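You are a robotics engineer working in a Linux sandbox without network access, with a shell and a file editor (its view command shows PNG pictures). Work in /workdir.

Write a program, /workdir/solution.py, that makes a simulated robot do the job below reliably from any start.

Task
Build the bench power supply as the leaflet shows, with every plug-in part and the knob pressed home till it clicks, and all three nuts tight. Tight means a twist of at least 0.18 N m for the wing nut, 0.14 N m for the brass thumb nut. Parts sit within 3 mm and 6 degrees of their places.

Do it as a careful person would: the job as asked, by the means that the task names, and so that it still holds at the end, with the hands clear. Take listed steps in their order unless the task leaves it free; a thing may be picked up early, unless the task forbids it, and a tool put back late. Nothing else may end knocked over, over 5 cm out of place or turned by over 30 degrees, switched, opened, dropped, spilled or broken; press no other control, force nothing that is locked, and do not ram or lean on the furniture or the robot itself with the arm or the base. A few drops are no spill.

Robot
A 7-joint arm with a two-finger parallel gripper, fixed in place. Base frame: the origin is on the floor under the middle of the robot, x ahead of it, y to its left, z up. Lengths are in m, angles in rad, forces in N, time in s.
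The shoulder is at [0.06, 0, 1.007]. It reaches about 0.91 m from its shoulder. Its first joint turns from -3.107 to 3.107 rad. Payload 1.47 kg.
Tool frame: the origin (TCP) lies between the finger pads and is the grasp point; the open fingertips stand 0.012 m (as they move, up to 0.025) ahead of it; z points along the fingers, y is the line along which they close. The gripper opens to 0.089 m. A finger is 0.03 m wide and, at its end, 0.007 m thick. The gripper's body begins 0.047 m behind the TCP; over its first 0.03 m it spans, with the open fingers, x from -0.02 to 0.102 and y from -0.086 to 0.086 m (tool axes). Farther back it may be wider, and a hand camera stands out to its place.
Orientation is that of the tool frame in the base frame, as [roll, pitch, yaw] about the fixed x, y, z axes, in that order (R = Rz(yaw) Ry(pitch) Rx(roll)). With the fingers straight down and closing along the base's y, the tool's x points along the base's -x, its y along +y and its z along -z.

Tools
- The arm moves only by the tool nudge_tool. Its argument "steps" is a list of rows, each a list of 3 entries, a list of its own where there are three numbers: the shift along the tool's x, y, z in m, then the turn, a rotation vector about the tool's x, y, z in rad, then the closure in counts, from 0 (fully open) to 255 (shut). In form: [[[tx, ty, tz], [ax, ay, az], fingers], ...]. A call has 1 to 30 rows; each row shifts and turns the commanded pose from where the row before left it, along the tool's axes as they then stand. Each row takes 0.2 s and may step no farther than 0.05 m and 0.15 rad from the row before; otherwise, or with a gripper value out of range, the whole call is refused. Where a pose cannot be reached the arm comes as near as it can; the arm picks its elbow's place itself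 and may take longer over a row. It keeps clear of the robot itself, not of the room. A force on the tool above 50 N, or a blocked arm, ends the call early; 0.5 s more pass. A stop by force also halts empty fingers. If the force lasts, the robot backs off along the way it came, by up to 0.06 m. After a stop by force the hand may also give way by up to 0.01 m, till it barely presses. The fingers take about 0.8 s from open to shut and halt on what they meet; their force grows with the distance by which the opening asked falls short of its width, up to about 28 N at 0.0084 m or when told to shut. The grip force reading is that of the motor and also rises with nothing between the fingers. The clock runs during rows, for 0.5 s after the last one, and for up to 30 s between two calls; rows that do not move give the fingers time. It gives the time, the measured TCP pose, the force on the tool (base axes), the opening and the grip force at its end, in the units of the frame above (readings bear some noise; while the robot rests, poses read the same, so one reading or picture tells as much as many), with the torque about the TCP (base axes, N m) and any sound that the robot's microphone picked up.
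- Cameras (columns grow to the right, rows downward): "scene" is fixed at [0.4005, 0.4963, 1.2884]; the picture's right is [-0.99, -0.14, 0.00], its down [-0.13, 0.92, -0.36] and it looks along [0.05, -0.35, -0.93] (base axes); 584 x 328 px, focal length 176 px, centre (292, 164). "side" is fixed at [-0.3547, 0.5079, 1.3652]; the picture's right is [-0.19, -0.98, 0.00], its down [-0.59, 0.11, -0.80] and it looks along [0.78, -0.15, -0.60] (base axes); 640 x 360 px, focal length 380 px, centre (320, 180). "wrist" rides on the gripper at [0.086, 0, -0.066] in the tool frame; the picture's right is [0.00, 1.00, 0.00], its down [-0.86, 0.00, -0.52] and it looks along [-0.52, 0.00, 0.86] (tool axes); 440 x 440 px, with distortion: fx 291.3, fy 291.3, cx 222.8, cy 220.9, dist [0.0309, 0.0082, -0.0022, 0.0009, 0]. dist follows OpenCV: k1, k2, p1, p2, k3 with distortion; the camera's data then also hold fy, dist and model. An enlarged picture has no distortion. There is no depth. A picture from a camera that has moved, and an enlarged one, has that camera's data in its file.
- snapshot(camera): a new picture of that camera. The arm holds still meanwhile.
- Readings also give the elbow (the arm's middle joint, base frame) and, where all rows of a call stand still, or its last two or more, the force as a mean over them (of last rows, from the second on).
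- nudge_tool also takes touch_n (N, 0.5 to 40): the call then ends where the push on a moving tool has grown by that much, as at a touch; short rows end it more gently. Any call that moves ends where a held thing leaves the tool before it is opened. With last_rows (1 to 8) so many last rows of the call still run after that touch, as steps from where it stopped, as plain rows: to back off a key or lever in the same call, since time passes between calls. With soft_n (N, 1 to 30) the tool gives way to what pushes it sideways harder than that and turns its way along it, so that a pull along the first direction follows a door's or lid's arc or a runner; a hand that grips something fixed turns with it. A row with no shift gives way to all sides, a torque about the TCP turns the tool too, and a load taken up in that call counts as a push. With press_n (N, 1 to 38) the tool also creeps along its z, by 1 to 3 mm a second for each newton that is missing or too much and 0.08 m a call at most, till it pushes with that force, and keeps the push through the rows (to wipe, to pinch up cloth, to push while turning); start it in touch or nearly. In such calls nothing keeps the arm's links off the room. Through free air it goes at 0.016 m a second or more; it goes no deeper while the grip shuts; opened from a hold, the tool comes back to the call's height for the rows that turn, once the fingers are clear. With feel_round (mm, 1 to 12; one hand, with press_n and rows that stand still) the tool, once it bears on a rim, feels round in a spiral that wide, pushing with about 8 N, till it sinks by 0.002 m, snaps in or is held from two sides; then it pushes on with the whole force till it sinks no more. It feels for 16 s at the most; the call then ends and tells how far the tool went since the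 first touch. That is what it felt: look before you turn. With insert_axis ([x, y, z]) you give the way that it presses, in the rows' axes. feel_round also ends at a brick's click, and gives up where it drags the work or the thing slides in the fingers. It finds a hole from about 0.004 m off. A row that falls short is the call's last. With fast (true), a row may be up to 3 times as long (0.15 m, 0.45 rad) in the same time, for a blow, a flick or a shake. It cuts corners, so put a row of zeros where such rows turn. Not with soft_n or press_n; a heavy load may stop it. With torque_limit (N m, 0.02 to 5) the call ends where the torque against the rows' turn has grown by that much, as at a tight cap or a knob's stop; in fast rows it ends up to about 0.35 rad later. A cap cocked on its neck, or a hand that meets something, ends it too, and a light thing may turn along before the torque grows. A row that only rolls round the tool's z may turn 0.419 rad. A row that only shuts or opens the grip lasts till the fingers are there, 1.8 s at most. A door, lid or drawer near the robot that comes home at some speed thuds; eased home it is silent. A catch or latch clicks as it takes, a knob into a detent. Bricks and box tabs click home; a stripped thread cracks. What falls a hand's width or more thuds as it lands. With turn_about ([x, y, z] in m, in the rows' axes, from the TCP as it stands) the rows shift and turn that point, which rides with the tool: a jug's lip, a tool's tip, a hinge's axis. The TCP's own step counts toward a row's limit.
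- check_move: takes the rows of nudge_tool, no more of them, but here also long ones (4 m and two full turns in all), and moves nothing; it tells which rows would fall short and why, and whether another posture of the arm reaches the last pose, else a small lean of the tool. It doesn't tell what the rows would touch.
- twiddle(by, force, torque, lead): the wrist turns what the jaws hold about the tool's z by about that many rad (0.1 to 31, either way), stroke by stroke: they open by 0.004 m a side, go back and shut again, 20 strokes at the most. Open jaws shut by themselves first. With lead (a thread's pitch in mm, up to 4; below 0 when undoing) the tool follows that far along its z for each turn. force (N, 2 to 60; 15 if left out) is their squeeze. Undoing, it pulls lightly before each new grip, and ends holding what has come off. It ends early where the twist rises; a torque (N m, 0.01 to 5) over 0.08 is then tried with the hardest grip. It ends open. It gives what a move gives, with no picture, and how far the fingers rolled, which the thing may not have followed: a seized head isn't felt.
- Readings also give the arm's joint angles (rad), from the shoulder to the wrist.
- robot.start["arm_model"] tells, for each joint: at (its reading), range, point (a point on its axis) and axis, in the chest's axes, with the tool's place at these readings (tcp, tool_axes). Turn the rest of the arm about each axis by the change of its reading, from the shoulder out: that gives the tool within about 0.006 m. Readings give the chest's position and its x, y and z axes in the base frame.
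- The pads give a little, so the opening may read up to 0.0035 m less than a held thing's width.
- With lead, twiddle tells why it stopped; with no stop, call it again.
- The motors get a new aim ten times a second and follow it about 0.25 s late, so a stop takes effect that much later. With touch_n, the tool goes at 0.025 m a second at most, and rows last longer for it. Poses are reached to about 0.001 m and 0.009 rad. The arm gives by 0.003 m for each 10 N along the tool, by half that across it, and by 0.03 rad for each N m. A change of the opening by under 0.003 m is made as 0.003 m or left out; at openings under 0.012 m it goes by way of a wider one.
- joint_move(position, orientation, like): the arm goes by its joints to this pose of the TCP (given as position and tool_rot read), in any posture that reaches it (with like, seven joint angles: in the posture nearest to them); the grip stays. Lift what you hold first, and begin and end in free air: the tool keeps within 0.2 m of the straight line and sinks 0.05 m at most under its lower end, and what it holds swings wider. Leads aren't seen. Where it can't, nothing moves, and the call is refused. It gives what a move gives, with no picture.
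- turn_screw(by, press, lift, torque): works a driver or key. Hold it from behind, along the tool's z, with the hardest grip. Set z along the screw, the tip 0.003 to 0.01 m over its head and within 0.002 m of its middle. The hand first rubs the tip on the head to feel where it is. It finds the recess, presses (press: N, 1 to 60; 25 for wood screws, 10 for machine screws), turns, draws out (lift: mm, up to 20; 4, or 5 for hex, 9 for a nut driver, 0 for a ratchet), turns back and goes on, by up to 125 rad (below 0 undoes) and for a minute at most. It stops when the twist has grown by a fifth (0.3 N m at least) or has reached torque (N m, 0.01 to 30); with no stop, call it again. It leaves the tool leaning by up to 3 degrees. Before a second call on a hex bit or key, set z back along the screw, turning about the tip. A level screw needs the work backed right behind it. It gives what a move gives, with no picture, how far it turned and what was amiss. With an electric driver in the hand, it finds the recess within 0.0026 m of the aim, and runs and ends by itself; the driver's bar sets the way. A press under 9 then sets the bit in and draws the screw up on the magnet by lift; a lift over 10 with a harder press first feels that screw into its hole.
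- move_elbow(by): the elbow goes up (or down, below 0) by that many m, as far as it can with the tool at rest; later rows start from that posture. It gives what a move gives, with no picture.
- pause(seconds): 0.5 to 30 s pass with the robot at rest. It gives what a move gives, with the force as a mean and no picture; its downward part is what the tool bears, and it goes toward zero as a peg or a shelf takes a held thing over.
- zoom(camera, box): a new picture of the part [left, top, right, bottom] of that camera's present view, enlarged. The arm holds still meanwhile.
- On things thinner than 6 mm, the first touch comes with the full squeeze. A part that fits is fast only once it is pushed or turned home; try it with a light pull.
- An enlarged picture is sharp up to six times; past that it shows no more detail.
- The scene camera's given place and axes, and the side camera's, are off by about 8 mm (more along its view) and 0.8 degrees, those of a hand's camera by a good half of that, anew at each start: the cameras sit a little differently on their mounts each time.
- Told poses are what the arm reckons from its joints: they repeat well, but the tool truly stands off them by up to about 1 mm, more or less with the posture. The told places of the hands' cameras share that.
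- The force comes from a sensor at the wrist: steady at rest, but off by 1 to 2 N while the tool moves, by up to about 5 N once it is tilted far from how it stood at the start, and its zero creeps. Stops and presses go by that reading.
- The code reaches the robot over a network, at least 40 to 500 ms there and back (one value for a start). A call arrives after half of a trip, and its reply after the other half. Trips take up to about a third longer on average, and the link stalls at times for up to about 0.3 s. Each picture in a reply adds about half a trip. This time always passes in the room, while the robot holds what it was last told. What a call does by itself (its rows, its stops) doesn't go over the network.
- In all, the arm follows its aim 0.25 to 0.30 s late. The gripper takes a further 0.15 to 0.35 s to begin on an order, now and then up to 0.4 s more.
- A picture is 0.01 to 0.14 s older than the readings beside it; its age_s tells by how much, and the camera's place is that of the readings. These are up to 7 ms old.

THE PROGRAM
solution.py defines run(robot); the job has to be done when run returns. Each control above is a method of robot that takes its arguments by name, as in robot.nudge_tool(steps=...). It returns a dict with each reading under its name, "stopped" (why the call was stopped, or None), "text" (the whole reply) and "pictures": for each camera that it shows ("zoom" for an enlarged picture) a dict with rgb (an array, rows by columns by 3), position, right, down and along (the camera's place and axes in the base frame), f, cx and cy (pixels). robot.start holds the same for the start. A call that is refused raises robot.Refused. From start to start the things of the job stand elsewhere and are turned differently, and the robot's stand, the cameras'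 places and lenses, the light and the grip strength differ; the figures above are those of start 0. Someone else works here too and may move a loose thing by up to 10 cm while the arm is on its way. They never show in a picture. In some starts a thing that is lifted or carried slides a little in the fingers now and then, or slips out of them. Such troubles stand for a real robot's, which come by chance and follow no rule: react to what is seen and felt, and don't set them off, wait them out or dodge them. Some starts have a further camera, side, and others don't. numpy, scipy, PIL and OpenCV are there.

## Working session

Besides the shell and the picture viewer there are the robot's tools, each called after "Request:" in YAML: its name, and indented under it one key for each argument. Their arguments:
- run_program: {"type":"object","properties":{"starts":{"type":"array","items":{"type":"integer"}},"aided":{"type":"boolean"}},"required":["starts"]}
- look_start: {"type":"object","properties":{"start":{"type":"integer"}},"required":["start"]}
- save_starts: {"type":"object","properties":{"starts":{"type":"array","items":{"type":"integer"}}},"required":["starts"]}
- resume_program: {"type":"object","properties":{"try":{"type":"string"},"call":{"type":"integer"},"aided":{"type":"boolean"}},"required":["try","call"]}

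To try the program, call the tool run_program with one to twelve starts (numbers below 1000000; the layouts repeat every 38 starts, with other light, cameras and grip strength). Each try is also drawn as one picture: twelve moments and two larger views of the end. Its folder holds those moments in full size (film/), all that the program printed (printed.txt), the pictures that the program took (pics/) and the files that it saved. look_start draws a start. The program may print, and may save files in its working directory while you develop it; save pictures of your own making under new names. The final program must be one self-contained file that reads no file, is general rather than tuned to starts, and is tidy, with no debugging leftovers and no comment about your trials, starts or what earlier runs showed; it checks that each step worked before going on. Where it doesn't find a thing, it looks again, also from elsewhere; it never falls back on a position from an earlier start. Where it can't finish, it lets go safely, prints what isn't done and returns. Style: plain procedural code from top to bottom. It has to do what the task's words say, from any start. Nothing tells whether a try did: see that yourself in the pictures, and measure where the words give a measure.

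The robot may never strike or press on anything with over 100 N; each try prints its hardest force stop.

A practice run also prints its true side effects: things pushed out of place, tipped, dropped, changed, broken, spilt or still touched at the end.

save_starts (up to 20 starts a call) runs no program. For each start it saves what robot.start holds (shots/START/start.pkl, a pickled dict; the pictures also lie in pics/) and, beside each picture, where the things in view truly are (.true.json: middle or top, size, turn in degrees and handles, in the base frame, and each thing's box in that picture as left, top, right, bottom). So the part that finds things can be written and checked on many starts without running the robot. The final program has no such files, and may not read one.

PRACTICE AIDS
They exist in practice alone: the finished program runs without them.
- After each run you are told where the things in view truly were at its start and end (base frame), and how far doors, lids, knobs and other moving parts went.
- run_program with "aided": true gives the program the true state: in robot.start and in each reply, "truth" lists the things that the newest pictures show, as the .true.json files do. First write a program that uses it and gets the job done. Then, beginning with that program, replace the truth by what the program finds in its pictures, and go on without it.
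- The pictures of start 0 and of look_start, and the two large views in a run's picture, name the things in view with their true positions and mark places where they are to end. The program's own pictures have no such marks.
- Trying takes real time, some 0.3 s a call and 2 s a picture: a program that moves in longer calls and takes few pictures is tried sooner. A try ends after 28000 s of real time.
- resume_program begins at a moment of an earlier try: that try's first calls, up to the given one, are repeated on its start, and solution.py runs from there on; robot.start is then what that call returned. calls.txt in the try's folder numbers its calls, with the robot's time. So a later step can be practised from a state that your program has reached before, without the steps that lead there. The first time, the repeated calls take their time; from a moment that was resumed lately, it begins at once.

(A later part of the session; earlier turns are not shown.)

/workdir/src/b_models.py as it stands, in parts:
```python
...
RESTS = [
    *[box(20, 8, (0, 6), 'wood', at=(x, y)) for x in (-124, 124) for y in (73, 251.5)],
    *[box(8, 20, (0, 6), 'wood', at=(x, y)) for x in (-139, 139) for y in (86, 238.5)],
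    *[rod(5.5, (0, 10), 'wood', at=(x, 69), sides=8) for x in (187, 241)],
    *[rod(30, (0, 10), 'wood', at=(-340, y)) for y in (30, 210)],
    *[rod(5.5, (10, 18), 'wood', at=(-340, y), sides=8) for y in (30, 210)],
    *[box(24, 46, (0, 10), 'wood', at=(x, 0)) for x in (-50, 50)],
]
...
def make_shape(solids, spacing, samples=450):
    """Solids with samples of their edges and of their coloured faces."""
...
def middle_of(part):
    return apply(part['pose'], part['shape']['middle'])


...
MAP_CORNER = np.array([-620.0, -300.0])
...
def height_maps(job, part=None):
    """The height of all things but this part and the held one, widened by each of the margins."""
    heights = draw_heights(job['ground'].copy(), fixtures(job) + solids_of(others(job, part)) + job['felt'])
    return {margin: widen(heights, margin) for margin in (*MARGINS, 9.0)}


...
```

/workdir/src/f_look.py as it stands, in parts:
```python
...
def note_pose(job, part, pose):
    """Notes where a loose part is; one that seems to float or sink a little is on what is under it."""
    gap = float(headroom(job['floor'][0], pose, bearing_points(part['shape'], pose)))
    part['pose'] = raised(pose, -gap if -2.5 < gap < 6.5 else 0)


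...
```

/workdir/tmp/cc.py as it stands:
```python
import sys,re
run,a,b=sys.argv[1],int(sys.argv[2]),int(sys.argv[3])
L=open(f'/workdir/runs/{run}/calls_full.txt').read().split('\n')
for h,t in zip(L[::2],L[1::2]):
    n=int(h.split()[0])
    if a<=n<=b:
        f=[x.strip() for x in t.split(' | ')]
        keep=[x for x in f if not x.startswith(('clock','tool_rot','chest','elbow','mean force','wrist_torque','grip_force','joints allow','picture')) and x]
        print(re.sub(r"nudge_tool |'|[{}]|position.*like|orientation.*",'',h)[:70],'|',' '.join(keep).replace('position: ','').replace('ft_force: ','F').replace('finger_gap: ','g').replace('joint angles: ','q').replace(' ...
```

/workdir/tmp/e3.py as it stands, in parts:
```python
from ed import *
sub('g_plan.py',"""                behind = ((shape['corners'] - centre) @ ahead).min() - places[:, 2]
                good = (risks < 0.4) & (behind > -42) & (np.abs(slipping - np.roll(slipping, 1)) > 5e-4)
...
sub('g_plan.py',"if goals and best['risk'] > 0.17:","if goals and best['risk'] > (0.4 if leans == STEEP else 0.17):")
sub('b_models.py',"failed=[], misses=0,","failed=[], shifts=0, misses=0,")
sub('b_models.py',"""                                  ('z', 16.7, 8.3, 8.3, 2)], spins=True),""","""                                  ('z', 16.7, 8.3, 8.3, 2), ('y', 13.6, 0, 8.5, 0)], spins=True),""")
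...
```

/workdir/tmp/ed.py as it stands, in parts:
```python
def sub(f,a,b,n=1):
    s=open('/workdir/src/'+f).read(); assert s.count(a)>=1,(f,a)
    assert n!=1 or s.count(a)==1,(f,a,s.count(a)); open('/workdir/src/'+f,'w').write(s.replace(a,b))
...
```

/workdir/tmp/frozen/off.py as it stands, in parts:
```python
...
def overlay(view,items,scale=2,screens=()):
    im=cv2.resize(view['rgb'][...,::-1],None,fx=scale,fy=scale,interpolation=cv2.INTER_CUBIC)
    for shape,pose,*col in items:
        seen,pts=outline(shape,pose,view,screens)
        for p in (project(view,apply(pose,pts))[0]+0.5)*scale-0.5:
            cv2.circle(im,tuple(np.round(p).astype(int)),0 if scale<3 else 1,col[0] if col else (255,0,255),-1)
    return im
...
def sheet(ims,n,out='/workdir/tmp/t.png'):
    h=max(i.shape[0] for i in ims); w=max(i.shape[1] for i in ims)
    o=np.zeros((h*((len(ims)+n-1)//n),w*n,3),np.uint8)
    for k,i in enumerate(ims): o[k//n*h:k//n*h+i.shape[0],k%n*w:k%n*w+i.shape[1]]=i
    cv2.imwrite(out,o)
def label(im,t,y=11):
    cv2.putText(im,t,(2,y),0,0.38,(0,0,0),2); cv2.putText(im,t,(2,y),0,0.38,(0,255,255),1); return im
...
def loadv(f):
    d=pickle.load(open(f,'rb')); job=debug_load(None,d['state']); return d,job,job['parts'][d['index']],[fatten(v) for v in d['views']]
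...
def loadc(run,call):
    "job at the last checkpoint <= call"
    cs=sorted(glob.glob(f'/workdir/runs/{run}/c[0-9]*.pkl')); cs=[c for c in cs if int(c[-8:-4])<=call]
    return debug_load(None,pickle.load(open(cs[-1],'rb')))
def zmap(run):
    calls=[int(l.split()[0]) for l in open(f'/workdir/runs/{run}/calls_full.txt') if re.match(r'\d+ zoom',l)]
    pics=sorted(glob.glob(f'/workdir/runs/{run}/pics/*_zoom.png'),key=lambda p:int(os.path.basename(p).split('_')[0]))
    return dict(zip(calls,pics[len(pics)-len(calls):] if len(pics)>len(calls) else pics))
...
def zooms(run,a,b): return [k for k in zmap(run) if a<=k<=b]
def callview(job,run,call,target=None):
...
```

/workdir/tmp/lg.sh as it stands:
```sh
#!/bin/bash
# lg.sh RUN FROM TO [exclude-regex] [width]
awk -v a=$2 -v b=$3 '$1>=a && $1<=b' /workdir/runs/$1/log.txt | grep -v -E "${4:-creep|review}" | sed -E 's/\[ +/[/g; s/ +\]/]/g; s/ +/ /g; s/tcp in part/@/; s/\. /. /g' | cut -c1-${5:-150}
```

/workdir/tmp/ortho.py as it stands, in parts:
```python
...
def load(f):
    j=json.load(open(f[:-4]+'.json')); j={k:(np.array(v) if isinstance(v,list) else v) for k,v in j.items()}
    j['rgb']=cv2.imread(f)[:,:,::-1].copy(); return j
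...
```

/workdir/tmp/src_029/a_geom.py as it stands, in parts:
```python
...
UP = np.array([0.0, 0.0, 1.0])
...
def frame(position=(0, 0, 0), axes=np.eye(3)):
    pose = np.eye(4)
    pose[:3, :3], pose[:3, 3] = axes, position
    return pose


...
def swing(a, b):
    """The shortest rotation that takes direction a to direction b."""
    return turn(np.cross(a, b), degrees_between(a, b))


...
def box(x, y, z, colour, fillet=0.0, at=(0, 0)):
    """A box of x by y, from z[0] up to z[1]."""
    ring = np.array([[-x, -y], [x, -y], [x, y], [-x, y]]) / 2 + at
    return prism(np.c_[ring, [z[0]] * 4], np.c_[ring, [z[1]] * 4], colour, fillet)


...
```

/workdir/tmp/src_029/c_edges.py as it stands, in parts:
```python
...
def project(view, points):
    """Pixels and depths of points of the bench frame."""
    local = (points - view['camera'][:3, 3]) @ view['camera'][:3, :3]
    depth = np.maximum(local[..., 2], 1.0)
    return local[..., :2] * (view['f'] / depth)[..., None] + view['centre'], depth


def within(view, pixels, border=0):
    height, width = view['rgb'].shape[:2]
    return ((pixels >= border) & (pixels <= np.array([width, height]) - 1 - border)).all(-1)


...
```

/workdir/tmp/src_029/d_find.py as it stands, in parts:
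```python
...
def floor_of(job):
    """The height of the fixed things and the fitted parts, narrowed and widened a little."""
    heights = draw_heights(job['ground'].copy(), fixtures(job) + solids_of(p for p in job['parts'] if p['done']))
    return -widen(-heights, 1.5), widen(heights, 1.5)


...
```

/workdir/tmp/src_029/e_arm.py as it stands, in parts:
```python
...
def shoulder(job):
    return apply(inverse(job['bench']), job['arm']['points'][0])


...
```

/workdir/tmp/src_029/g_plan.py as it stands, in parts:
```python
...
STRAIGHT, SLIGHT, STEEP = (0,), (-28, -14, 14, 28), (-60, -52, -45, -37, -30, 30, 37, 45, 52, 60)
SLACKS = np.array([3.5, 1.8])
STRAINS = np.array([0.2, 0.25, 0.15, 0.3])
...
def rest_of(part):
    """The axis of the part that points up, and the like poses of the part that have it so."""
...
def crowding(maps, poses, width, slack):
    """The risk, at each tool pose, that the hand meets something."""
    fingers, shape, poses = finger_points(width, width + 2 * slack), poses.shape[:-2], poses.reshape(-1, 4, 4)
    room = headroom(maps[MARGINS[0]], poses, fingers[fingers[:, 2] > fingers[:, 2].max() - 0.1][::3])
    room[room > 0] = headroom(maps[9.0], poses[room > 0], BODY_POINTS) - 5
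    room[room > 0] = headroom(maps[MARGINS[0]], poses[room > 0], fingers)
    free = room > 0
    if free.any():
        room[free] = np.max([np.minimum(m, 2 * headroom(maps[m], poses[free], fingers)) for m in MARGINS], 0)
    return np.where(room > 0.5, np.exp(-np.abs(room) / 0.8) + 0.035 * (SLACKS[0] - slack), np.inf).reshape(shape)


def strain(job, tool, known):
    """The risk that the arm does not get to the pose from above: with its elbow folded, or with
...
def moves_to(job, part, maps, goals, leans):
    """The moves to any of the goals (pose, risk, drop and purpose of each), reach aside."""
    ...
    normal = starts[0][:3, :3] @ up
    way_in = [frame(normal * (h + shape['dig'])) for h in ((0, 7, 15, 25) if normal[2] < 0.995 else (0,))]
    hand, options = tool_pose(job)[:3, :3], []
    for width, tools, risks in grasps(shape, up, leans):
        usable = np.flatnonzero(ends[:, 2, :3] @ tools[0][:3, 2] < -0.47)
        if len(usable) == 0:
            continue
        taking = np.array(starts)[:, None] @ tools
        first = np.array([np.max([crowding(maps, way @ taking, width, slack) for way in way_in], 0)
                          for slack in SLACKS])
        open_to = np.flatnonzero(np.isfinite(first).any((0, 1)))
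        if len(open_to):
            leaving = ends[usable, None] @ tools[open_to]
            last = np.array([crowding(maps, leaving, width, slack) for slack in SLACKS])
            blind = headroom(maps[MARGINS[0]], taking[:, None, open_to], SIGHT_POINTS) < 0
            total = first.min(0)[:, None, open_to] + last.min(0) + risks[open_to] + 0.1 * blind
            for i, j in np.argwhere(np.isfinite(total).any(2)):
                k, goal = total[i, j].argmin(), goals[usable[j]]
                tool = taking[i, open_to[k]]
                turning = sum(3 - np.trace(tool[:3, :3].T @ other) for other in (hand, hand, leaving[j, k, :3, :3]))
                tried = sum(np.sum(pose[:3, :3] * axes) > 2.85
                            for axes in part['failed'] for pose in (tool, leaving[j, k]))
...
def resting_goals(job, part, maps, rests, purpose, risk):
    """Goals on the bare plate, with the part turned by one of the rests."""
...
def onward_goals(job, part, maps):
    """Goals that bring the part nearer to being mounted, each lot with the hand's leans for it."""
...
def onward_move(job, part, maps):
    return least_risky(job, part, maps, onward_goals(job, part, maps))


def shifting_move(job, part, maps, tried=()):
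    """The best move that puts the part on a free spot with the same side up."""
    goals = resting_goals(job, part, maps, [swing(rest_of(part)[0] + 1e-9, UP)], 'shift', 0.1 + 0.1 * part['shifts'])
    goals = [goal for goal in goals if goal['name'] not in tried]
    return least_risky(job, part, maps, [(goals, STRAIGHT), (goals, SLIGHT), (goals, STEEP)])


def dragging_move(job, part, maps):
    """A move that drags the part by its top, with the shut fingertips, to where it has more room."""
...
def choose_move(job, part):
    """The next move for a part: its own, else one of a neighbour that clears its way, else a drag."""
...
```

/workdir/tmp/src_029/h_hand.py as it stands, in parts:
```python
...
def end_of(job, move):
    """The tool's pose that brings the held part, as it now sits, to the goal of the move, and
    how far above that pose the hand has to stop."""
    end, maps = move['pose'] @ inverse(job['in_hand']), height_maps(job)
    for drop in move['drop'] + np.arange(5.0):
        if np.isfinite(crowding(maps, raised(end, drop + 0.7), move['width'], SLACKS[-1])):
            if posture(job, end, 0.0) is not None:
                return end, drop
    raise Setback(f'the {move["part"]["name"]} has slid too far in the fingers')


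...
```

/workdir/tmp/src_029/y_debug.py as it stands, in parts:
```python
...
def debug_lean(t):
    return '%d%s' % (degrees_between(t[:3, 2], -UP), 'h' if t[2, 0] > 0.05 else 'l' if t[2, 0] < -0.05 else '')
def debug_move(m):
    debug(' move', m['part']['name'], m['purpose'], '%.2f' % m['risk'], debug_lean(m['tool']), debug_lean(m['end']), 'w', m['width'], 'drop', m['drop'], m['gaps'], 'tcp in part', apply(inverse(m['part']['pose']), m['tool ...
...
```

```bash
cd /workdir/tmp && ./lg.sh 029_start8 556 591 "creep" 150 | head -14; ./lg.sh 029_start10 913 1103 creep 150; ./lg.sh 029_start10 192 260 "creep" 170; python - <<'E'
from off import *
ims=[]
for run,ks in (('029_start8',zooms('029_start8',557,576)),('029_start10',zooms('029_start10',914,926))):
    z=zmap(run)
    ims+=[label(cv2.resize(cv2.imread(z[k]),(220,220)),str(k)) for k in ks[-8:]]
sheet(ims,8)
E
```

```text
 556 SETBACK regulator card DROPPED on purpose 
 556 CHECKPOINT setback clock 781 cpu 139 real 1187 mem 329
 567 search regulator card c0.60 e0.58 LEAN [287.32 146.79 14.68] up [0.92 -0. 0.4]
 567 search regulator card c0.66 e0.68 LEAN [287.57 146.62 16.11] up [0.89 -0. 0.46]
 567 move regulator card drag 0.80 0 0 w 0.0 drop 0.0 (0.0, 0.0) @ [27.24 10.73 61.53] to [308.48 116.19 5.43]
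 571 close regulator card c0.72 e0.71 [287.91 146.36 16.1] up [0.89 -0. 0.46] [0.34 -0.27 -0.02] [-0. -0. -0.27]
 571 move regulator card drag 0.80 0 0 w 0.0 drop 0.0 (0.0, 0.0) @ [27.24 10.74 61.53] to [308.76 115.84 5.43]
 575 dragged -0.009765915775744816 True
 576 SETBACK regulator card there is no room to take hold of it 
 576 CHECKPOINT setback clock 861 cpu 350 real 1546 mem 329
 590 search regulator card c0.42 e0.78 [292.2 140.77 6.06] up [1. -0. -0.]
 590 search regulator card c0.42 e0.78 [292.2 140.77 6.06] up [1. -0. -0.]
 590 review thumb nut c0.00 e0.00 [242.07 -61.23 -4.45] up [-0. -0. 1.] [0. 0. 0.] [0. 0. 0.]
 590 SETBACK regulator card there is no room to take hold of it 
 913 SETBACK meter panel DROPPED on purpose 
 913 CHECKPOINT setback clock 1605 cpu 152 real 2135 mem 340
 926 seat meter panel c-0.79 e0.28 [-0.16 100.25 66.85] up [-0.01 -0.01 1.] [-0.09 -0.02 0.72] [-0.5 0.33 0.1]
 926 rise 11.22
 926 search meter panel c0.52 e0.88 [-0.86 47.88 8.17] up [-0. -0. 1.]
 926 search meter panel c0.52 e0.88 [-0.86 47.88 8.17] up [-0. -0. 1.]
 926 SETBACK meter panel there is no room to take hold of it 
 926 CHECKPOINT setback clock 1617 cpu 157 real 2154 mem 340
 937 search meter panel NONE
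 937 search meter panel NONE
 967 search meter panel NONE
 967 search meter panel NONE
1007 search meter panel NONE
1007 search meter panel NONE
1047 search meter panel NONE
1047 search meter panel NONE
1047 SETBACK meter panel the meter panel is nowhere to be seen 
1047 CHECKPOINT setback clock 1750 cpu 169 real 2313 mem 340
1058 search meter panel NONE
1058 search meter panel NONE
1088 search meter panel c0.49 e0.84 [-0.7 47.85 8.25] up [-0. -0. 1.]
1088 search meter panel c0.49 e0.84 [-0.7 47.85 8.25] up [-0. -0. 1.]
1088 SETBACK meter panel there is no room to take hold of it 
1088 CHECKPOINT setback clock 1793 cpu 178 real 2372 mem 340
1099 search meter panel c0.52 e0.80 [-0.75 47.69 7.71] up [-0. -0. 1.]
1099 search meter panel c0.52 e0.80 [-0.75 47.7 7.71] up [-0. -0. 1.]
1099 move meter panel mount 0.67 27h 27h w 40 drop 0.0 [43.6 47.] @ [-14.6 0. 30.47] to [-0.07 100.26 46.99]
1103 close meter panel c0.57 e0.88 [-0.57 47.77 8.56] up [-0. -0. 1.] [0.18 0.08 -0.16] [0. -0.01 0.06]
1103 SETBACK meter panel there is no room to take hold of it 
1103 CHECKPOINT setback clock 1824 cpu 188 real 2409 mem 340
 192 close wing nut c0.47 e0.83 [-251.86 38.8 8.38] up [-0. -0. 1.] [0.05 0.21 -0.01] [0.02 -0.28 -0.08]
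 192 move wing nut mount 0.01 0 0 w 3 drop 0.0 [10. 10.] @ [0. 0. 35.49] to [-96.74 209.55 56.98]
 197 grip 3 2.7 25.1 [-0.2, -0.1, 0.1] short 0.38 False
 198 ref wing nut c0.00 e0.87 [-251.95 39.51 8.65] up [-0. -0. 1.] [-0.16 0.04 -0.15] [0. 0. 0.]
 204 held wing nut c0.00 e0.96 [-96.39 209.34 77.18] up [-0. -0. 1.] [0.04 0.03 0.04] [-0. 0. 0.]
 205 local [-0.43 0.05 -0.13] [0. 0. 0.03] 707 758
 209 in 0 0.56 drop 0.0 [-0.15 -0.04]
 215 local [-0.26 0.24 -0.16] [0. 0. -0.02] 687 738
 219 turn 0.4 [-96.51 209.63 89.77] aim [-0.35 0.05 0.] [-1.4, 0.3, 2.4] [0.04, -0.05, 0.03] 0.0027 []
 222 turn 0.4 [-96.44 209.56 89.27] aim [-0.43 0.12 -0.04] [-0.7, 0.1, 0.0] [0.03, -0.05, 0.02] 0.0027 []
 223 turn 6.5 [-96.51 209.77 88.37] aim [-0.35 -0.09 0.] [-0.8, -0.4, 2.5] [0.0, -0.03, 0.03] 0.0032 []
 226 turn 6.5 [-96.94 209.49 88.67] aim [0.07 0.19 -1.44] [-0.6, -0.4, 2.5] [0.03, 0.01, 0.01] 0.0027 []
 227 turn 12.5 [-96.73 209.56 87.67] aim [-0.14 0.12 0.] [-0.3, -0.3, 2.8] [-0.03, -0.03, 0.02] 0.0032 []
 230 turn 12.5 [-96.44 209.27 87.47] aim [-0.43 0.41 -0.54] [-0.9, 0.3, 2.3] [0.03, -0.03, -0.04] 0.0032 []
 231 turn 18.4 [-96.37 209.2 86.47] aim [-0.5 0.48 0.] [-0.1, 0.1, 2.9] [-0.01, -0.07, 0.04] 0.0032 []
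 234 turn 18.4 [-96.3 209.13 86.87] aim [-0.27 0.24 -0.4] [-1.6, 0.5, 2.3] [0.01, -0.03, -0.04] 0.0032 []
 235 turn 24.2 [-96.44 209.27 85.77] aim [-0.13 0.1 0.] [-0.2, 0.6, 2.9] [0.01, -0.06, 0.02] 0.0032 []
 238 turn 24.2 [-96.59 209.27 85.17] aim [0.02 0.1 0.6] [-2.9, 1.2, -0.1] [0.03, -0.01, -0.03] 0.0032 []
 239 turn 30.1 [-96.3 209.27 84.07] aim [-0.27 0.11 0.] [-2.0, 2.4, 2.8] [-0.15, -0.12, 0.02] 0.0032 []
 242 SETBACK wing nut the fingers closed to 13 mm on the wing nut 
 242 CHECKPOINT setback clock 443 cpu 70 real 746 mem 274
 245 SETBACK wing nut the arm fell short of its aim 
 245 CHECKPOINT setback clock 448 cpu 70 real 753 mem 274
 258 seat wing nut c-0.09 e0.69 [-96.46 209.71 58.78] up [0. 0. 1.] [0.28 0.15 -0.63] [-0.04 0.11 2.83]
 258 rise 1.87
 258 search wing nut NONE
 258 search wing nut NONE
 258 review yellow fuse c0.00 e0.00 [-158.23 -11.96 5.1] up [0. 1. 0.] [0. 0. 0.] [0. 0. 0.]
```

View /workdir/tmp/t.png

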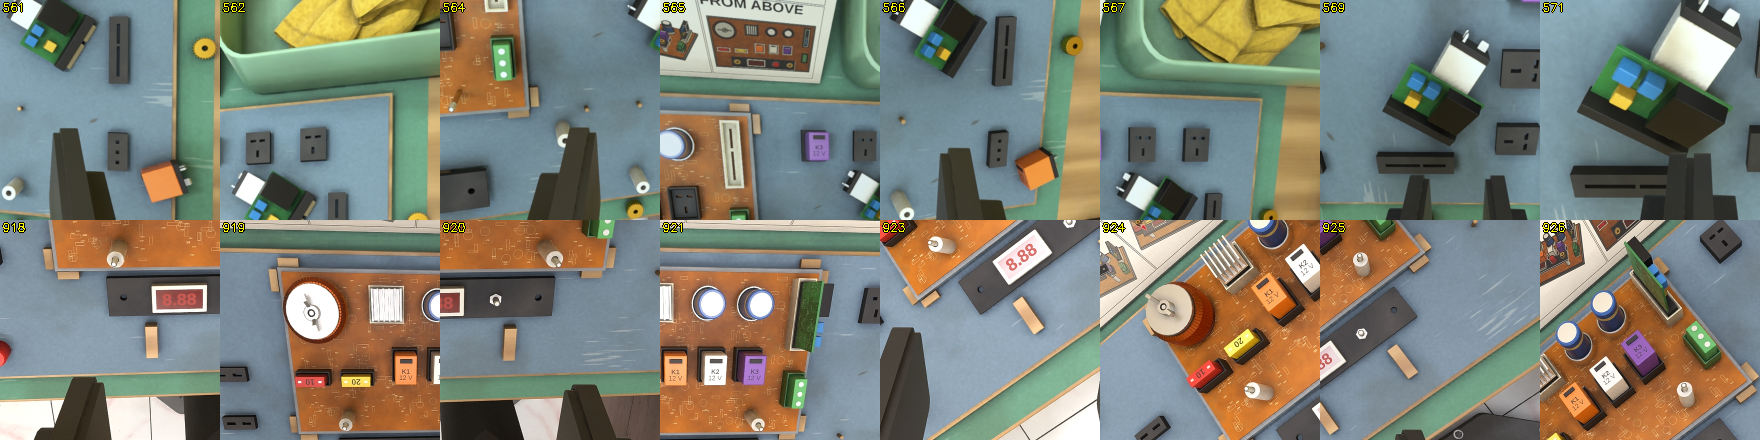

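```bash
cd /workdir/tmp && python cc.py 029_start10 238 246 200
```

```text
238 steps: 2  | [0.3334 0.5835 0.8362] F[-2.9 1.2 -0.1] g0.0032 q[0.407 1.553 1.759 1.292 -1.606 1.752 -3.061]
239 steps: 15, press_n: 2, torque_limit: 0.11  | [0.3336 0.5833 0.8351] F[-2.0 2.4 2.8] g0.0032 q[0.443 1.119 1.187 1.323 -1.028 1.346 2.716]
240 steps: 2  | [0.3335 0.5834 0.8351] F[-0.2 0.2 0.1] g0.042 q[0.436 1.138 1.213 1.318 -1.054 1.363 2.728]
241 steps: 16  | [0.3354 0.5825 0.8329] F[-0.3 -0.1 0.1] g0.042 q[0.389 1.456 1.625 1.295 -1.471 1.651 -3.063] out of reach approached as far as the arm can: row 16 (row 16: joint 7 at its end (1 is at the shoulder); 
242 steps: 2  | [0.3342 0.5825 0.8328] F[-2.7 0.5 0.1] g0.0128 q[0.391 1.456 1.625 1.292 -1.464 1.651 -3.065]
243 steps: 2  | [0.335 0.5824 0.8328] F[-0.4 0.0 0.0] g0.0189 q[0.391 1.454 1.623 1.292 -1.47 1.653 -3.063]
244 steps: 6, touch_n: 12.0  | [0.3348 0.5825 0.8475] F[-0.4 0.2 -0.2] g0.0189 q[0.405 1.501 1.724 1.278 -1.545 1.737 -3.063]
245 steps: 3  | [0.3358 0.5817 0.8607] F[-0.3 0.0 0.4] g0.0189 q[0.408 1.477 1.73 1.265 -1.524 1.749 -3.06] out of reach approached as far as the arm can: row 1 (row 1: joint 7 at its end (1 is at the shoulder); shor
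246 steps: 6, touch_n: 12.0  | [0.3352 0.5813 0.8755] F[-0.4 0.0 -0.1] g0.0189 q[0.433 1.524 1.838 1.25 -1.609 1.84 -3.061]
```

```bash
cd /workdir/tmp && cat > t1.py <<'E'
from off import *
ims=[]
run='029_start10'; job=loadc(run,926)
for k in (918,920,923):
    v=callview(job,run,k); im=overlay(v,[(make_shape(S.RESTS[-2:],1.0),frame()),(make_shape([box(12,34,(0,10),'wood',at=(x,0)) for x in (-50,50)],1.0),frame(),(0,0,255))],2)
    c=project(v,np.array([(-50 if k!=920 else 50),0,5.]))[0]*2; x,y=np.clip(c.astype(int),150,730); ims.append(im[y-150:y+150,x-150:x+150])
run='029_start8'; job=loadc(run,590)
d,job,part,views=loadv(sorted(glob.glob(f'/workdir/runs/{run}/v0590*'))[0]) if glob.glob(f'/workdir/runs/{run}/v0590*') else (None,job,job['parts'][8],None)
for k in zooms(run,577,590):
    v=callview(job,run,k)
    if within(v,project(v,np.array([292,140,6.]))[0],90):
        ims.append(cv2.resize(overlay(v,[(p['shape'],p['pose']) for p in job['parts'] if p['pose'] is not None and not p['done']],1),(440,440)))
sheet(ims[:5],5)
E
python t1.py; ls ../runs/029_start8/v05* ../runs/029_start8/v06* ../runs/029_start10/v09* ../runs/029_start10/v1[01]*
```

```text
../runs/029_start10/v0926_seat.pkl
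../runs/029_start8/v0567_search.pkl
../runs/029_start8/v0601_search.pkl
../runs/029_start8/v0612_search.pkl
../runs/029_start8/v0623_search.pklls: cannot access '../runs/029_start10/v1[01]*': No such file or directory
```

View /workdir/tmp/t.png

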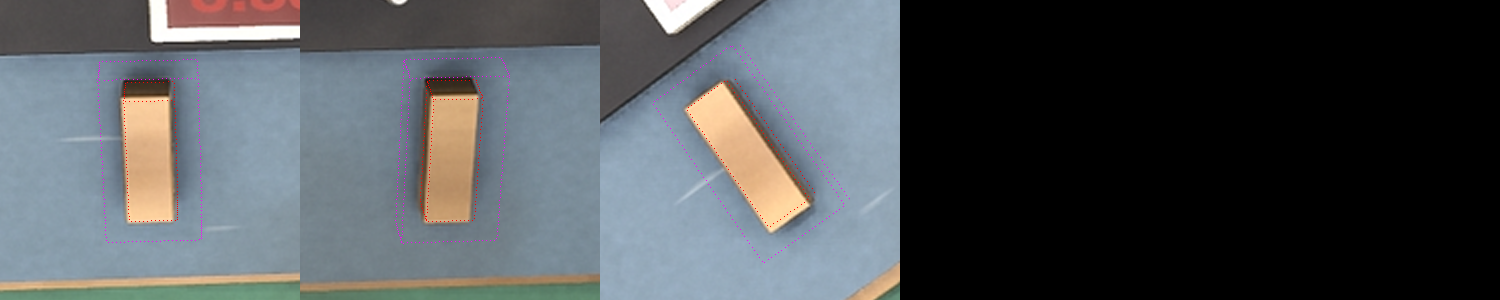

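```bash
cd /workdir/tmp && python - <<'E'
from ed import *
sub('b_models.py',"box(24, 46, (0, 10), 'wood', at=(x, 0))","box(12.4, 36, (0, 10), 'wood', at=(x, 0))")
E
cd .. && ./build.sh z_dev && cd tmp && cat > t2.py <<'E'
from off import *
S.debug=lambda *a:print(*a)
def show(job,part):
    maps=height_maps(job,part); t=time.time()
    for n,m in (('onward',onward_move(job,part,maps)),('shift',shifting_move(job,part,maps)),('drag',dragging_move(job,part,maps))):
        print(n,end=''); debug_move(m) if np.isfinite(m['risk']) else print(' inf')
    try: debug_move(choose_move(job,part))
    except Setback as e: print(e)
    print(time.time()-t)
if __name__=='__main__':
    d,job,part,views=loadv('/workdir/runs/029_start8/v0601_search.pkl'); job['floor']=floor_of(job); note_pose(job,part,d['found']['pose']); print(part['pose'])
    h=height_maps(job)[0.7]; x,y=(np.array([292,140])-MAP_CORNER).astype(int)
    cv2.imwrite('t.png',cv2.resize(cv2.applyColorMap(np.clip((h[y-110:y+130,x-130:x+130]+11)*5,0,255).astype('u1')[::-1],cv2.COLORMAP_JET),None,fx=2,fy=2))
    show(job,part)
    job=loadc('029_start10',926); part=job['parts'][16]; part['pose']=frame((-0.86,47.88,0)); show(job,part)
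    job=loadc('029_start6',153); part=job['parts'][3]; d=pickle.load(open(sorted(glob.glob('/workdir/runs/029_start6/v0164*'))[0],'rb')); note_pose(job,part,d['found']['pose']); print(middle_of(part)); show(job,part)
    job=loadc('029_start6',126); part=job['parts'][3];  show(job,part)
E
python t2.py
```

```text
[[ -0.     0.51  -0.86 312.29]
 [ -0.     0.86   0.51 128.74]
 [  1.     0.    -0.     6.  ]
 [  0.     0.     0.     1.  ]]
onward inf
shift move regulator card shift 0.35 0 0 w 51.5 drop 0.0 [58.5 58.5] tcp in part [19.27  1.15 44.2 ] to [196.29  -3.94   6.  ]
drag inf
there is no room to take hold of it
46.79480838775635
onward inf
shift inf
drag inf
there is no room to take hold of it
1.7465977668762207
[-279.11  282.83   -4.11]
onward move wing nut turn 0.58 44h 45l w 31.6 drop 5.5 [38.6 38.6] tcp in part [-6.11 19.8  22.99] to [-270.     14.      0.05]
shift move wing nut shift 0.58 51h 51h w 31.6 drop 3.0 [38.6 38.6] tcp in part [-6.04 19.59 22.17] to [-305.47  145.16    6.76]
drag inf
 move wing nut turn 0.58 44h 45l w 31.6 drop 5.5 [38.6 38.6] tcp in part [-6.11 19.8  22.99] to [-270.     14.      0.05]
5.057217597961426
onward inf
shift move wing nut shift 0.33 60h 60h w 16.7 drop 0.0 [23.7 23.7] tcp in part [-18.78  15.09   8.3 ] to [-306.84  133.47    6.76]
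drag move wing nut drag 0.80 0 0 w 0.0 drop 0.0 (0.0, 0.0) tcp in part [-14.07  27.38   6.53] to [-259.97  243.63    6.82]
 move wing nut shift 0.52 60h 60h w 16.7 drop 0.0 [23.7 23.7] tcp in part [-18.78  15.09   8.3 ] to [-378.09  103.67    6.76]
2.941338300704956
```

```bash
cd /workdir/tmp && cat > t3.py <<'E'
from t2 import *
d,job,part,views=loadv('/workdir/runs/029_start8/v0601_search.pkl'); job['floor']=floor_of(job); note_pose(job,part,d['found']['pose'])
maps=height_maps(job,part); print(shoulder(job))
goals=resting_goals(job,part,maps,[swing(rest_of(part)[0]+1e-9,UP)],'shift',0.1)
for g in goals:
    if g['drop']==0 and g['name'][:2]==goals[0]['name'][:2]:
        t=time.time(); p=dict(part,pose=g['pose']); lots=onward_goals(job,p,maps); ms=moves_to(job,p,maps,*lots[0]); 
        K={}
        print(g['name'],len(ms),round(time.time()-t,1), sum(np.isfinite(strain(job,m['tool'],K)) for m in ms), sum(np.isfinite(strain(job,m['end'],K)) for m in ms))
for m in ms: print(m['purpose'],m['width'],round(m['risk'],2),debug_lean(m['tool']),debug_lean(m['end']),m['end'][:3,2],strain(job,m['end'],K))
E
python t3.py
```

```text
[ -76.16 -446.91  256.19]
(np.float64(192.0), np.float64(128.0), np.float64(0.0), 0) 42 0.2 22 0
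(np.float64(192.0), np.float64(128.0), np.float64(0.0), 45) 28 0.2 28 0
(np.float64(192.0), np.float64(128.0), np.float64(0.0), 90) 59 0.2 59 0
(np.float64(192.0), np.float64(128.0), np.float64(0.0), 135) 52 0.1 0 0
(np.float64(192.0), np.float64(128.0), np.float64(0.0), 180) 13 0.1 0 0
(np.float64(192.0), np.float64(128.0), np.float64(0.0), 225) 27 0.1 0 0
(np.float64(192.0), np.float64(128.0), np.float64(0.0), 270) 12 0.1 12 0
(np.float64(192.0), np.float64(128.0), np.float64(0.0), 315) 14 0.1 14 0
mount 51.5 0.38 36l 52h [-0.8  0.  -0.6] inf
mount 51.5 0.4 36l 52h [-0.8  0.  -0.6] inf
mount 51.5 0.42 36l 52h [-0.8  0.  -0.6] inf
hold 51.5 0.4 36l 53h [-0.8  0.  -0.6] inf
hold 51.5 0.42 36l 53h [-0.8  0.  -0.6] inf
mount 51.5 0.45 29l 59h [-0.87  0.   -0.5 ] inf
mount 51.5 0.48 29l 59h [-0.87  0.   -0.5 ] inf
mount 51.5 0.5 29l 59h [-0.87  0.   -0.5 ] inf
hold 51.5 0.47 29l 60h [-0.87  0.   -0.5 ] inf
hold 51.5 0.5 29l 60h [-0.87  0.   -0.5 ] inf
hold 51.5 0.36 29h 60l [-0.87  0.   -0.5 ] inf
hold 51.5 0.39 29h 60l [-0.87  0.   -0.5 ] inf
hold 58 0.63 29h 60l [-0.87  0.   -0.5 ] inf
hold 58 0.65 29h 60l [-0.87  0.   -0.5 ] inf
```

```bash
cd /workdir/tmp && python - <<'E'
from ed import *
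sub('g_plan.py',"SLACKS = np.array([3.5, 1.8])","SLACKS, SLACK_RISKS = np.array([3.5, 1.8, 0.9]), np.array([0.0, 0.06, 0.4])")
sub('g_plan.py',"return np.where(room > 0.5, np.exp(-np.abs(room) / 0.8) + 0.035 * (SLACKS[0] - slack), np.inf).reshape(shape)","return np.where(room > 0.5, np.exp(-np.abs(room) / 0.8), np.inf).reshape(shape)")
sub('g_plan.py',"""        first = np.array([np.max([crowding(maps, way @ taking, width, slack) for way in way_in], 0)
                          for slack in SLACKS])""","""        first = np.array([np.max([crowding(maps, way @ taking, width, slack) for way in way_in], 0) + risk
                          for slack, risk in zip(SLACKS, SLACK_RISKS)])""")
sub('g_plan.py',"last = np.array([crowding(maps, leaving, width, slack) for slack in SLACKS])","last = np.array([crowding(maps, leaving, width, slack) + risk for slack, risk in zip(SLACKS, SLACK_RISKS[:2])])")
sub('h_hand.py',"move['width'], SLACKS[-1])","move['width'], SLACKS[1])")
E
grep -n "crowding(" ../src/*.py | cut -c1-170; cd .. && ./build.sh z_dev && cd tmp && sed -i 's/^    show(job,part)$/    pass/' t2.py && python t2.py; ./lg.sh 029_start6 646 680 creep 170; ./lg.sh 029_start6 1079 1112 none 170 | head -24
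```

```text
../src/g_plan.py:62:def crowding(maps, poses, width, slack):
../src/g_plan.py:99:        first = np.array([np.max([crowding(maps, way @ taking, width, slack) for way in way_in], 0) + risk
../src/g_plan.py:104:            last = np.array([crowding(maps, leaving, width, slack) + risk for slack, risk in zip(SLACKS, SLACK_RISKS[:2])])
../src/g_plan.py:215:            if crowding(maps, raised(tools, -1.0), 0.0, 0.5).max() < 0.5 and strain(job, tools[0], {}) < 1:
../src/h_hand.py:197:        if np.isfinite(crowding(maps, raised(end, drop + 0.7), move['width'], SLACKS[1])):
../src/h_hand.py:238:    risks = (np.minimum(crowding(maps, ends, move['width'], SLACKS[0]), 1) + [goal['risk'] for goal in goals]
../src/i_mount.py:113:    risks = np.minimum(crowding(maps, tools, gap, 1.0), 1) - 0.02 * tools[:, :3, 0] @ tool_pose(job)[:3, 0]
[[ -0.     0.51  -0.86 312.29]
 [ -0.     0.86   0.51 128.74]
 [  1.     0.    -0.     6.  ]
 [  0.     0.     0.     1.  ]]
onward move meter panel mount 1.01 27h 27h w 40 drop 0.0 [41.8 47. ] tcp in part [-14.6    0.    30.47] to [ -0.07 100.26  46.99]
shift inf
drag inf
 move meter panel mount 1.01 27h 27h w 40 drop 0.0 [41.8 47. ] tcp in part [-14.6    0.    30.47] to [ -0.07 100.26  46.99]
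1.8654251098632812
[-279.11  282.83   -4.11]
onward move wing nut turn 0.58 44h 45l w 31.6 drop 5.5 [38.6 38.6] tcp in part [-6.11 19.8  22.99] to [-270.     14.      0.05]
shift move wing nut shift 0.58 51h 51h w 31.6 drop 3.0 [38.6 38.6] tcp in part [-6.04 19.59 22.17] to [-305.47  145.16    6.76]
drag inf
 move wing nut turn 0.58 44h 45l w 31.6 drop 5.5 [38.6 38.6] tcp in part [-6.11 19.8  22.99] to [-270.     14.      0.05]
5.112648248672485
onward inf
shift move wing nut shift 0.33 60h 60h w 16.7 drop 0.0 [23.7 23.7] tcp in part [-18.78  15.09   8.3 ] to [-306.84  133.47    6.76]
drag move wing nut drag 0.80 0 0 w 0.0 drop 0.0 (0.0, 0.0) tcp in part [-14.07  27.38   6.53] to [-259.97  243.63    6.82]
 move wing nut shift 0.52 60h 60h w 16.7 drop 0.0 [23.7 23.7] tcp in part [-18.78  15.09   8.3 ] to [-378.09  103.67    6.76]
3.5382633209228516
 646 search wing nut c0.21 e0.42 LEAN [-3.55 290.36 38.51] up [-0.22 0.98 -0.]
 646 search wing nut c0.05 e0.30 [363.71 259.5 8.28] up [-0. -0. -1.]
 646 SETBACK wing nut the wing nut is nowhere to be seen 
 646 CHECKPOINT setback clock 819 cpu 206 real 1182 mem 273
 647 move capacitor turn 0.09 52h 37l w 25 drop 0.0 [32. 32.] @ [-0. 16.47 32.83] to [234. 8. 0.]
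 651 close capacitor c0.79 e0.90 [226.72 152.29 12.57] up [-0. 1. -0.] [-0.3 -0.29 0.13] [0. 0. 0.25]
 651 move capacitor turn 0.10 30l 60h w 25 drop 0.0 [32. 32.] @ [-0. 18.43 32.14] to [186. 146. 0.]
 657 close capacitor c0.61 e0.92 [227.13 152.66 12.42] up [-0. 1. -0.] [0.41 0.37 -0.02] [0. 0. 0.03]
 657 move capacitor turn 0.08 30l 60h w 25 drop 0.0 [32. 32.] @ [-0. 18.43 32.14] to [186. 146. 0.]
 662 grip 25 24.8 27.6 [0.5, 0.2, -1.9] short 0.62 False
 663 ref capacitor c0.00 e0.94 [226.69 152.61 12.75] up [0. 1. -0.] [-0.26 0.06 -0.26] [-0.05 -0. -0.08]
 669 held capacitor c0.00 e0.93 [185.98 146.35 38.8] up [-0. 0. 1.] [-0.11 -0.17 -0.11] [0. -0. 0.01]
 669 SETBACK capacitor the capacitor has slid too far in the fingers 
 669 CHECKPOINT setback clock 868 cpu 208 real 1222 mem 273
 676 down 0.51 True
 679 move capacitor turn 0.08 29l 59h w 25 drop 0.0 [32. 32.] @ [-0.02 18.43 32.14] to [186. 146. 0.]
1079 CHECKPOINT white relay clock 1570 cpu 280 real 2219 mem 356
1079 move purple relay mount 0.01 0 0 w 28 drop 0.0 [35. 35.] @ [0. 0. 38.46] to [63.71 158.34 19.99]
1085 close purple relay c0.88 e0.91 [186.48 217.92 22.44] up [-0. 0. 1.] [-0.67 1.82 0.04] [0. 0. 0.63]
1085 move purple relay mount 0.01 0 0 w 28 drop 0.0 [35. 35.] @ [0. 0. 38.46] to [63.71 158.34 19.99]
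1087 creep 25.149999999999988 [0.02 0.03 0.45] [-0.03 0.24 0.01] [-0.2, 1.5, -2.2] None
1088 creep 3 [-0.18 0.03 0.6] [-0.03 0.24 0.01] [-0.4, 0.9, -2.0] None
1089 creep 0 [0.02 0.03 0.1] [-0.03 0.24 0.01] [-0.4, 1.0, -1.9] None
1090 grip 28 27.900000000000002 27.7 [-0.6, 1.2, -1.5] short 0.1 False
1091 ref purple relay c0.00 e0.85 [186.49 217.97 22.49] up [-0. 0. 1.] [-0.37 -0.05 -0.36] [-0.04 -0. 0.03]
1092 creep 0 [-0.37 -2.27 -13.] [-0.48 0.14 -0.11] [-4.3, 3.3, -0.4] stopped in row 5: the for
1093 pull [186.7 215.35 10.7] aim [0.08 0.5 0.] [-3.3, 1.1, -15.0] [-0.12, 0.19, -0.06] 0.0279 []
1094 SETBACK purple relay the purple relay does not come away 
1094 CHECKPOINT setback clock 1596 cpu 282 real 2261 mem 356
1095 creep 0 [0.7 1.4 5.3] [0.66 -0.2 -0.06] [-0.6, 1.2, -2.5] None
1107 search purple relay c0.78 e0.73 LEAN [186.29 216.18 23.98] up [0.02 -0.06 1.]
1107 search purple relay c0.70 e0.58 LEAN [185.4 216.69 28.24] up [0.02 0.01 1.]
1107 move purple relay mount 0.02 3 0 w 28 drop 0.0 [35. 35.] @ [0. 0. 38.46] to [63.71 158.34 19.99]
1111 close purple relay c0.72 e0.70 [187.64 217.18 28.39] up [0. -0. 1.] [1.35 1.01 4.41] [3.39 -0. -1.3]
1111 move purple relay mount 0.01 0 0 w 28 drop 0.0 [35. 35.] @ [-0. 0. 38.46] to [63.71 158.34 19.99]
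```

```bash
cd /workdir/tmp && ./lg.sh 029_start6 1385 1478 "creep|review|local" 210 | sed -E 's/aim \[[^]]*\] //' | awk '/turn/{c++; if (c>12 && c<34 && c%3) next} {print}' | cut -c1-190; python cc.py 029_start6 1420 1424 200
```

```text
1388 in 0 0.76 drop 0.0 [0.23 -0.24]
1398 turn 1.0 [-74.69 99.93 80.72] [-2.5, 0.8, 3.7] [-0.19, 0.04, 0.0] 0.0189 []
1401 turn 1.0 [-75.59 99.93 80.22] [-0.7, 3.4, -2.3] [-0.13, 0.07, 0.01] 0.0189 []
1402 turn 7.0 [-75.09 100.03 79.52] [-1.0, 1.5, 0.8] [-0.13, 0.06, -0.01] 0.0189 []
1405 turn 7.0 [-75.48 99.03 79.72] [-1.4, 3.5, -1.6] [-0.13, 0.03, 0.0] 0.0189 []
1406 turn 13.0 [-74.58 99.73 79.12] [-0.5, 1.5, -0.2] [-0.14, 0.0, -0.03] 0.0189 ['stopped in row 15: the torque grew by the amount asked; the ']
1407 turn 13.0 [-74.58 99.63 79.12] [0.4, 1.0, -2.2] [-0.18, 0.03, 0.03] 0.0189 []
1408 turn 13.0 [-74.58 99.53 79.02] [-0.9, 2.0, -2.0] [-0.22, -0.02, 0.03] 0.0189 []
1409 turn 13.0 [-74.58 99.43 79.02] [-0.2, 0.9, -2.0] [-0.17, 0.04, 0.13] 0.0189 []
1410 turn 13.0 [-74.68 99.43 79.02] [0.2, 1.4, -2.4] [-0.18, 0.05, 0.08] 0.0189 []
1413 turn 13.0 [-75.48 99.03 82.32] [-1.0, 3.8, -1.9] [-0.19, 0.08, -0.03] 0.0189 []
1414 turn 13.0 [-75.48 98.93 82.22] [-1.4, 5.0, -1.7] [-0.21, 0.04, 0.0] 0.0189 []
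1415 turn 13.0 [-75.58 98.93 82.22] [-1.4, 4.8, -1.2] [-0.24, 0.08, 0.0] 0.0189 []
1418 turn 18.2 [-74.58 99.53 81.32] [-3.0, 2.1, 3.3] [-0.17, 0.09, 0.01] 0.0189 []
1423 turn 24.2 [-75.19 100.03 79.22] [0.3, 1.1, -2.0] [-0.15, 0.08, 0.01] 0.0189 []
1426 turn 24.2 [-74.79 100.13 79.22] [1.6, -1.9, -2.0] [-0.11, 0.08, 0.08] 0.0189 []
1429 turn 24.2 [-74.59 99.93 79.22] [1.7, -2.0, -2.1] [-0.16, 0.05, 0.08] 0.0189 []
1432 turn 24.2 [-74.58 99.63 79.22] [-2.2, -1.2, -1.0] [-0.13, 0.0, 0.04] 0.0189 []
1437 turn 24.2 [-75.68 99.73 81.82] [-1.0, 3.9, -1.3] [-0.09, 0.06, -0.01] 0.0189 []
1440 turn 24.2 [-75.28 99.83 81.82] [0.5, 1.1, -1.9] [-0.08, 0.06, -0.03] 0.0189 []
1441 turn 29.4 [-75.09 99.93 81.42] [-1.6, 0.5, 1.2] [-0.18, 0.05, -0.02] 0.0189 []
1444 turn 29.4 [-75.58 99.73 80.82] [-0.3, 1.6, -2.2] [-0.18, 0.02, -0.01] 0.0189 []
1445 turn 35.4 [-74.79 100.03 80.02] [1.6, 1.3, -2.2] [-0.15, 0.2, -0.18] 0.0179 ['stopped in row 16: the torque grew by the amount asked; the ']
1446 turn 35.4 [-75.19 100.13 80.02] [0.6, 0.7, -2.2] [-0.11, 0.04, 0.32] 0.0185 []
1448 twists [0. 0. 0. 0.11 0.04 0.04 0.14 0.09 0.02 0.02 0.02 0.02 0.11 0.03 0.04 0.05 0.1 0.07 0.09 0.1 0.08 0.04 0.06 0.07 0.01 0. 0.02 -0.01 0.11 0.34] [-0.01 -0.01 -0.02 -0.03 -0.03 -0.0
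1448 SETBACK thumb nut the thumb nut took a twist of only 0.14 N m 
1448 CHECKPOINT setback clock 2191 cpu 320 real 3549 mem 356
1461 seat thumb nut c0.15 e0.71 [-74.94 100.37 58.15] up [0. -0. 1.] [0.11 0.6 -0.25] [-0.16 -0.14 -0.66]
1461 rise -1.35
1461 search thumb nut c0.14 e0.64 [-75.05 100.6 58.97] up [-0. -0. 1.]
1461 search thumb nut c0.12 e0.65 [-74.75 100.44 59.14] up [0. -0. 1.]
1469 turn 2.7 [-74.87 100.91 81.22] [0.1, 1.0, -2.2] [-0.13, 0.03, -0.08] 0.0189 ['stopped in row 2: the torque grew by the amount asked; the c']
1470 turn 2.7 [-74.57 100.91 81.22] [0.2, -0.2, -1.7] [-0.08, 0.09, 0.05] 0.0189 []
1471 turn 2.7 [-74.18 101.02 81.12] [1.0, -2.0, -2.3] [-0.21, 0.03, 0.29] 0.0179 []
1472 turn 2.7 [-74.67 100.11 81.22] [-2.9, -0.4, -0.1] [-0.13, 0.06, 0.14] 0.0192 []
1473 turn 2.7 [-74.47 100.21 81.02] [-3.0, -0.2, -0.4] [-0.13, 0.1, 0.0] 0.0185 []
1474 turn 2.7 [-74.57 100.01 80.92] [-2.1, 0.2, -2.1] [-0.14, 0.14, 0.23] 0.0185 []
1476 twists [0. 0. 0. 0.11 0.06 0.3 0.15 0.01 0.24] [-0.01] 0.24
1478 seat thumb nut c0.41 e0.93 [-75.11 100.05 59.35] up [0. 0. 1.] [-0.06 0.28 0.15] [-0.19 -0.04 -3.49]
1478 rise -0.15
1478 CHECKPOINT thumb nut clock 2239 cpu 332 real 3626 mem 356
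1478 move thumb nut shift 0.41 0 0 w 19.8 drop 0.0 [26.8 26.8] @ [-3.51 21.72 10.5] to [280.21 120.95 9.64]
1420 steps: 16  | [0.3869 0.0563 0.8288] F[-0.4 1.0 -2.3] g0.0256 q[1.176 -0.403 -1.059 2.693 -0.543 0.728 -3.06]
1421 steps: 2  | [0.3866 0.0568 0.829] F[-1.2 3.5 -1.4] g0.0189 q[1.178 -0.401 -1.059 2.691 -0.539 0.731 -3.061]
1422 steps: 16, press_n: 2, torque_limit: 0.11  | [0.3874 0.0568 0.829] F[-0.3 1.7 -1.4] g0.0189 q[0.668 -0.244 -0.522 2.716 -0.202 0.644 -0.52] stopped in row 8: the torque grew by the amount asked; the commanded pose is now the measured one
1423 steps: 1  | [0.3875 0.0565 0.8291] F[0.3 1.1 -2.0] g0.0189 q[0.621 -0.237 -0.471 2.714 -0.182 0.642 -0.237]
1424 steps: 1  | [0.3876 0.0564 0.8291] F[0.4 0.7 -1.7] g0.0189 q[0.574 -0.232 -0.422 2.714 -0.161 0.642 0.049]
```

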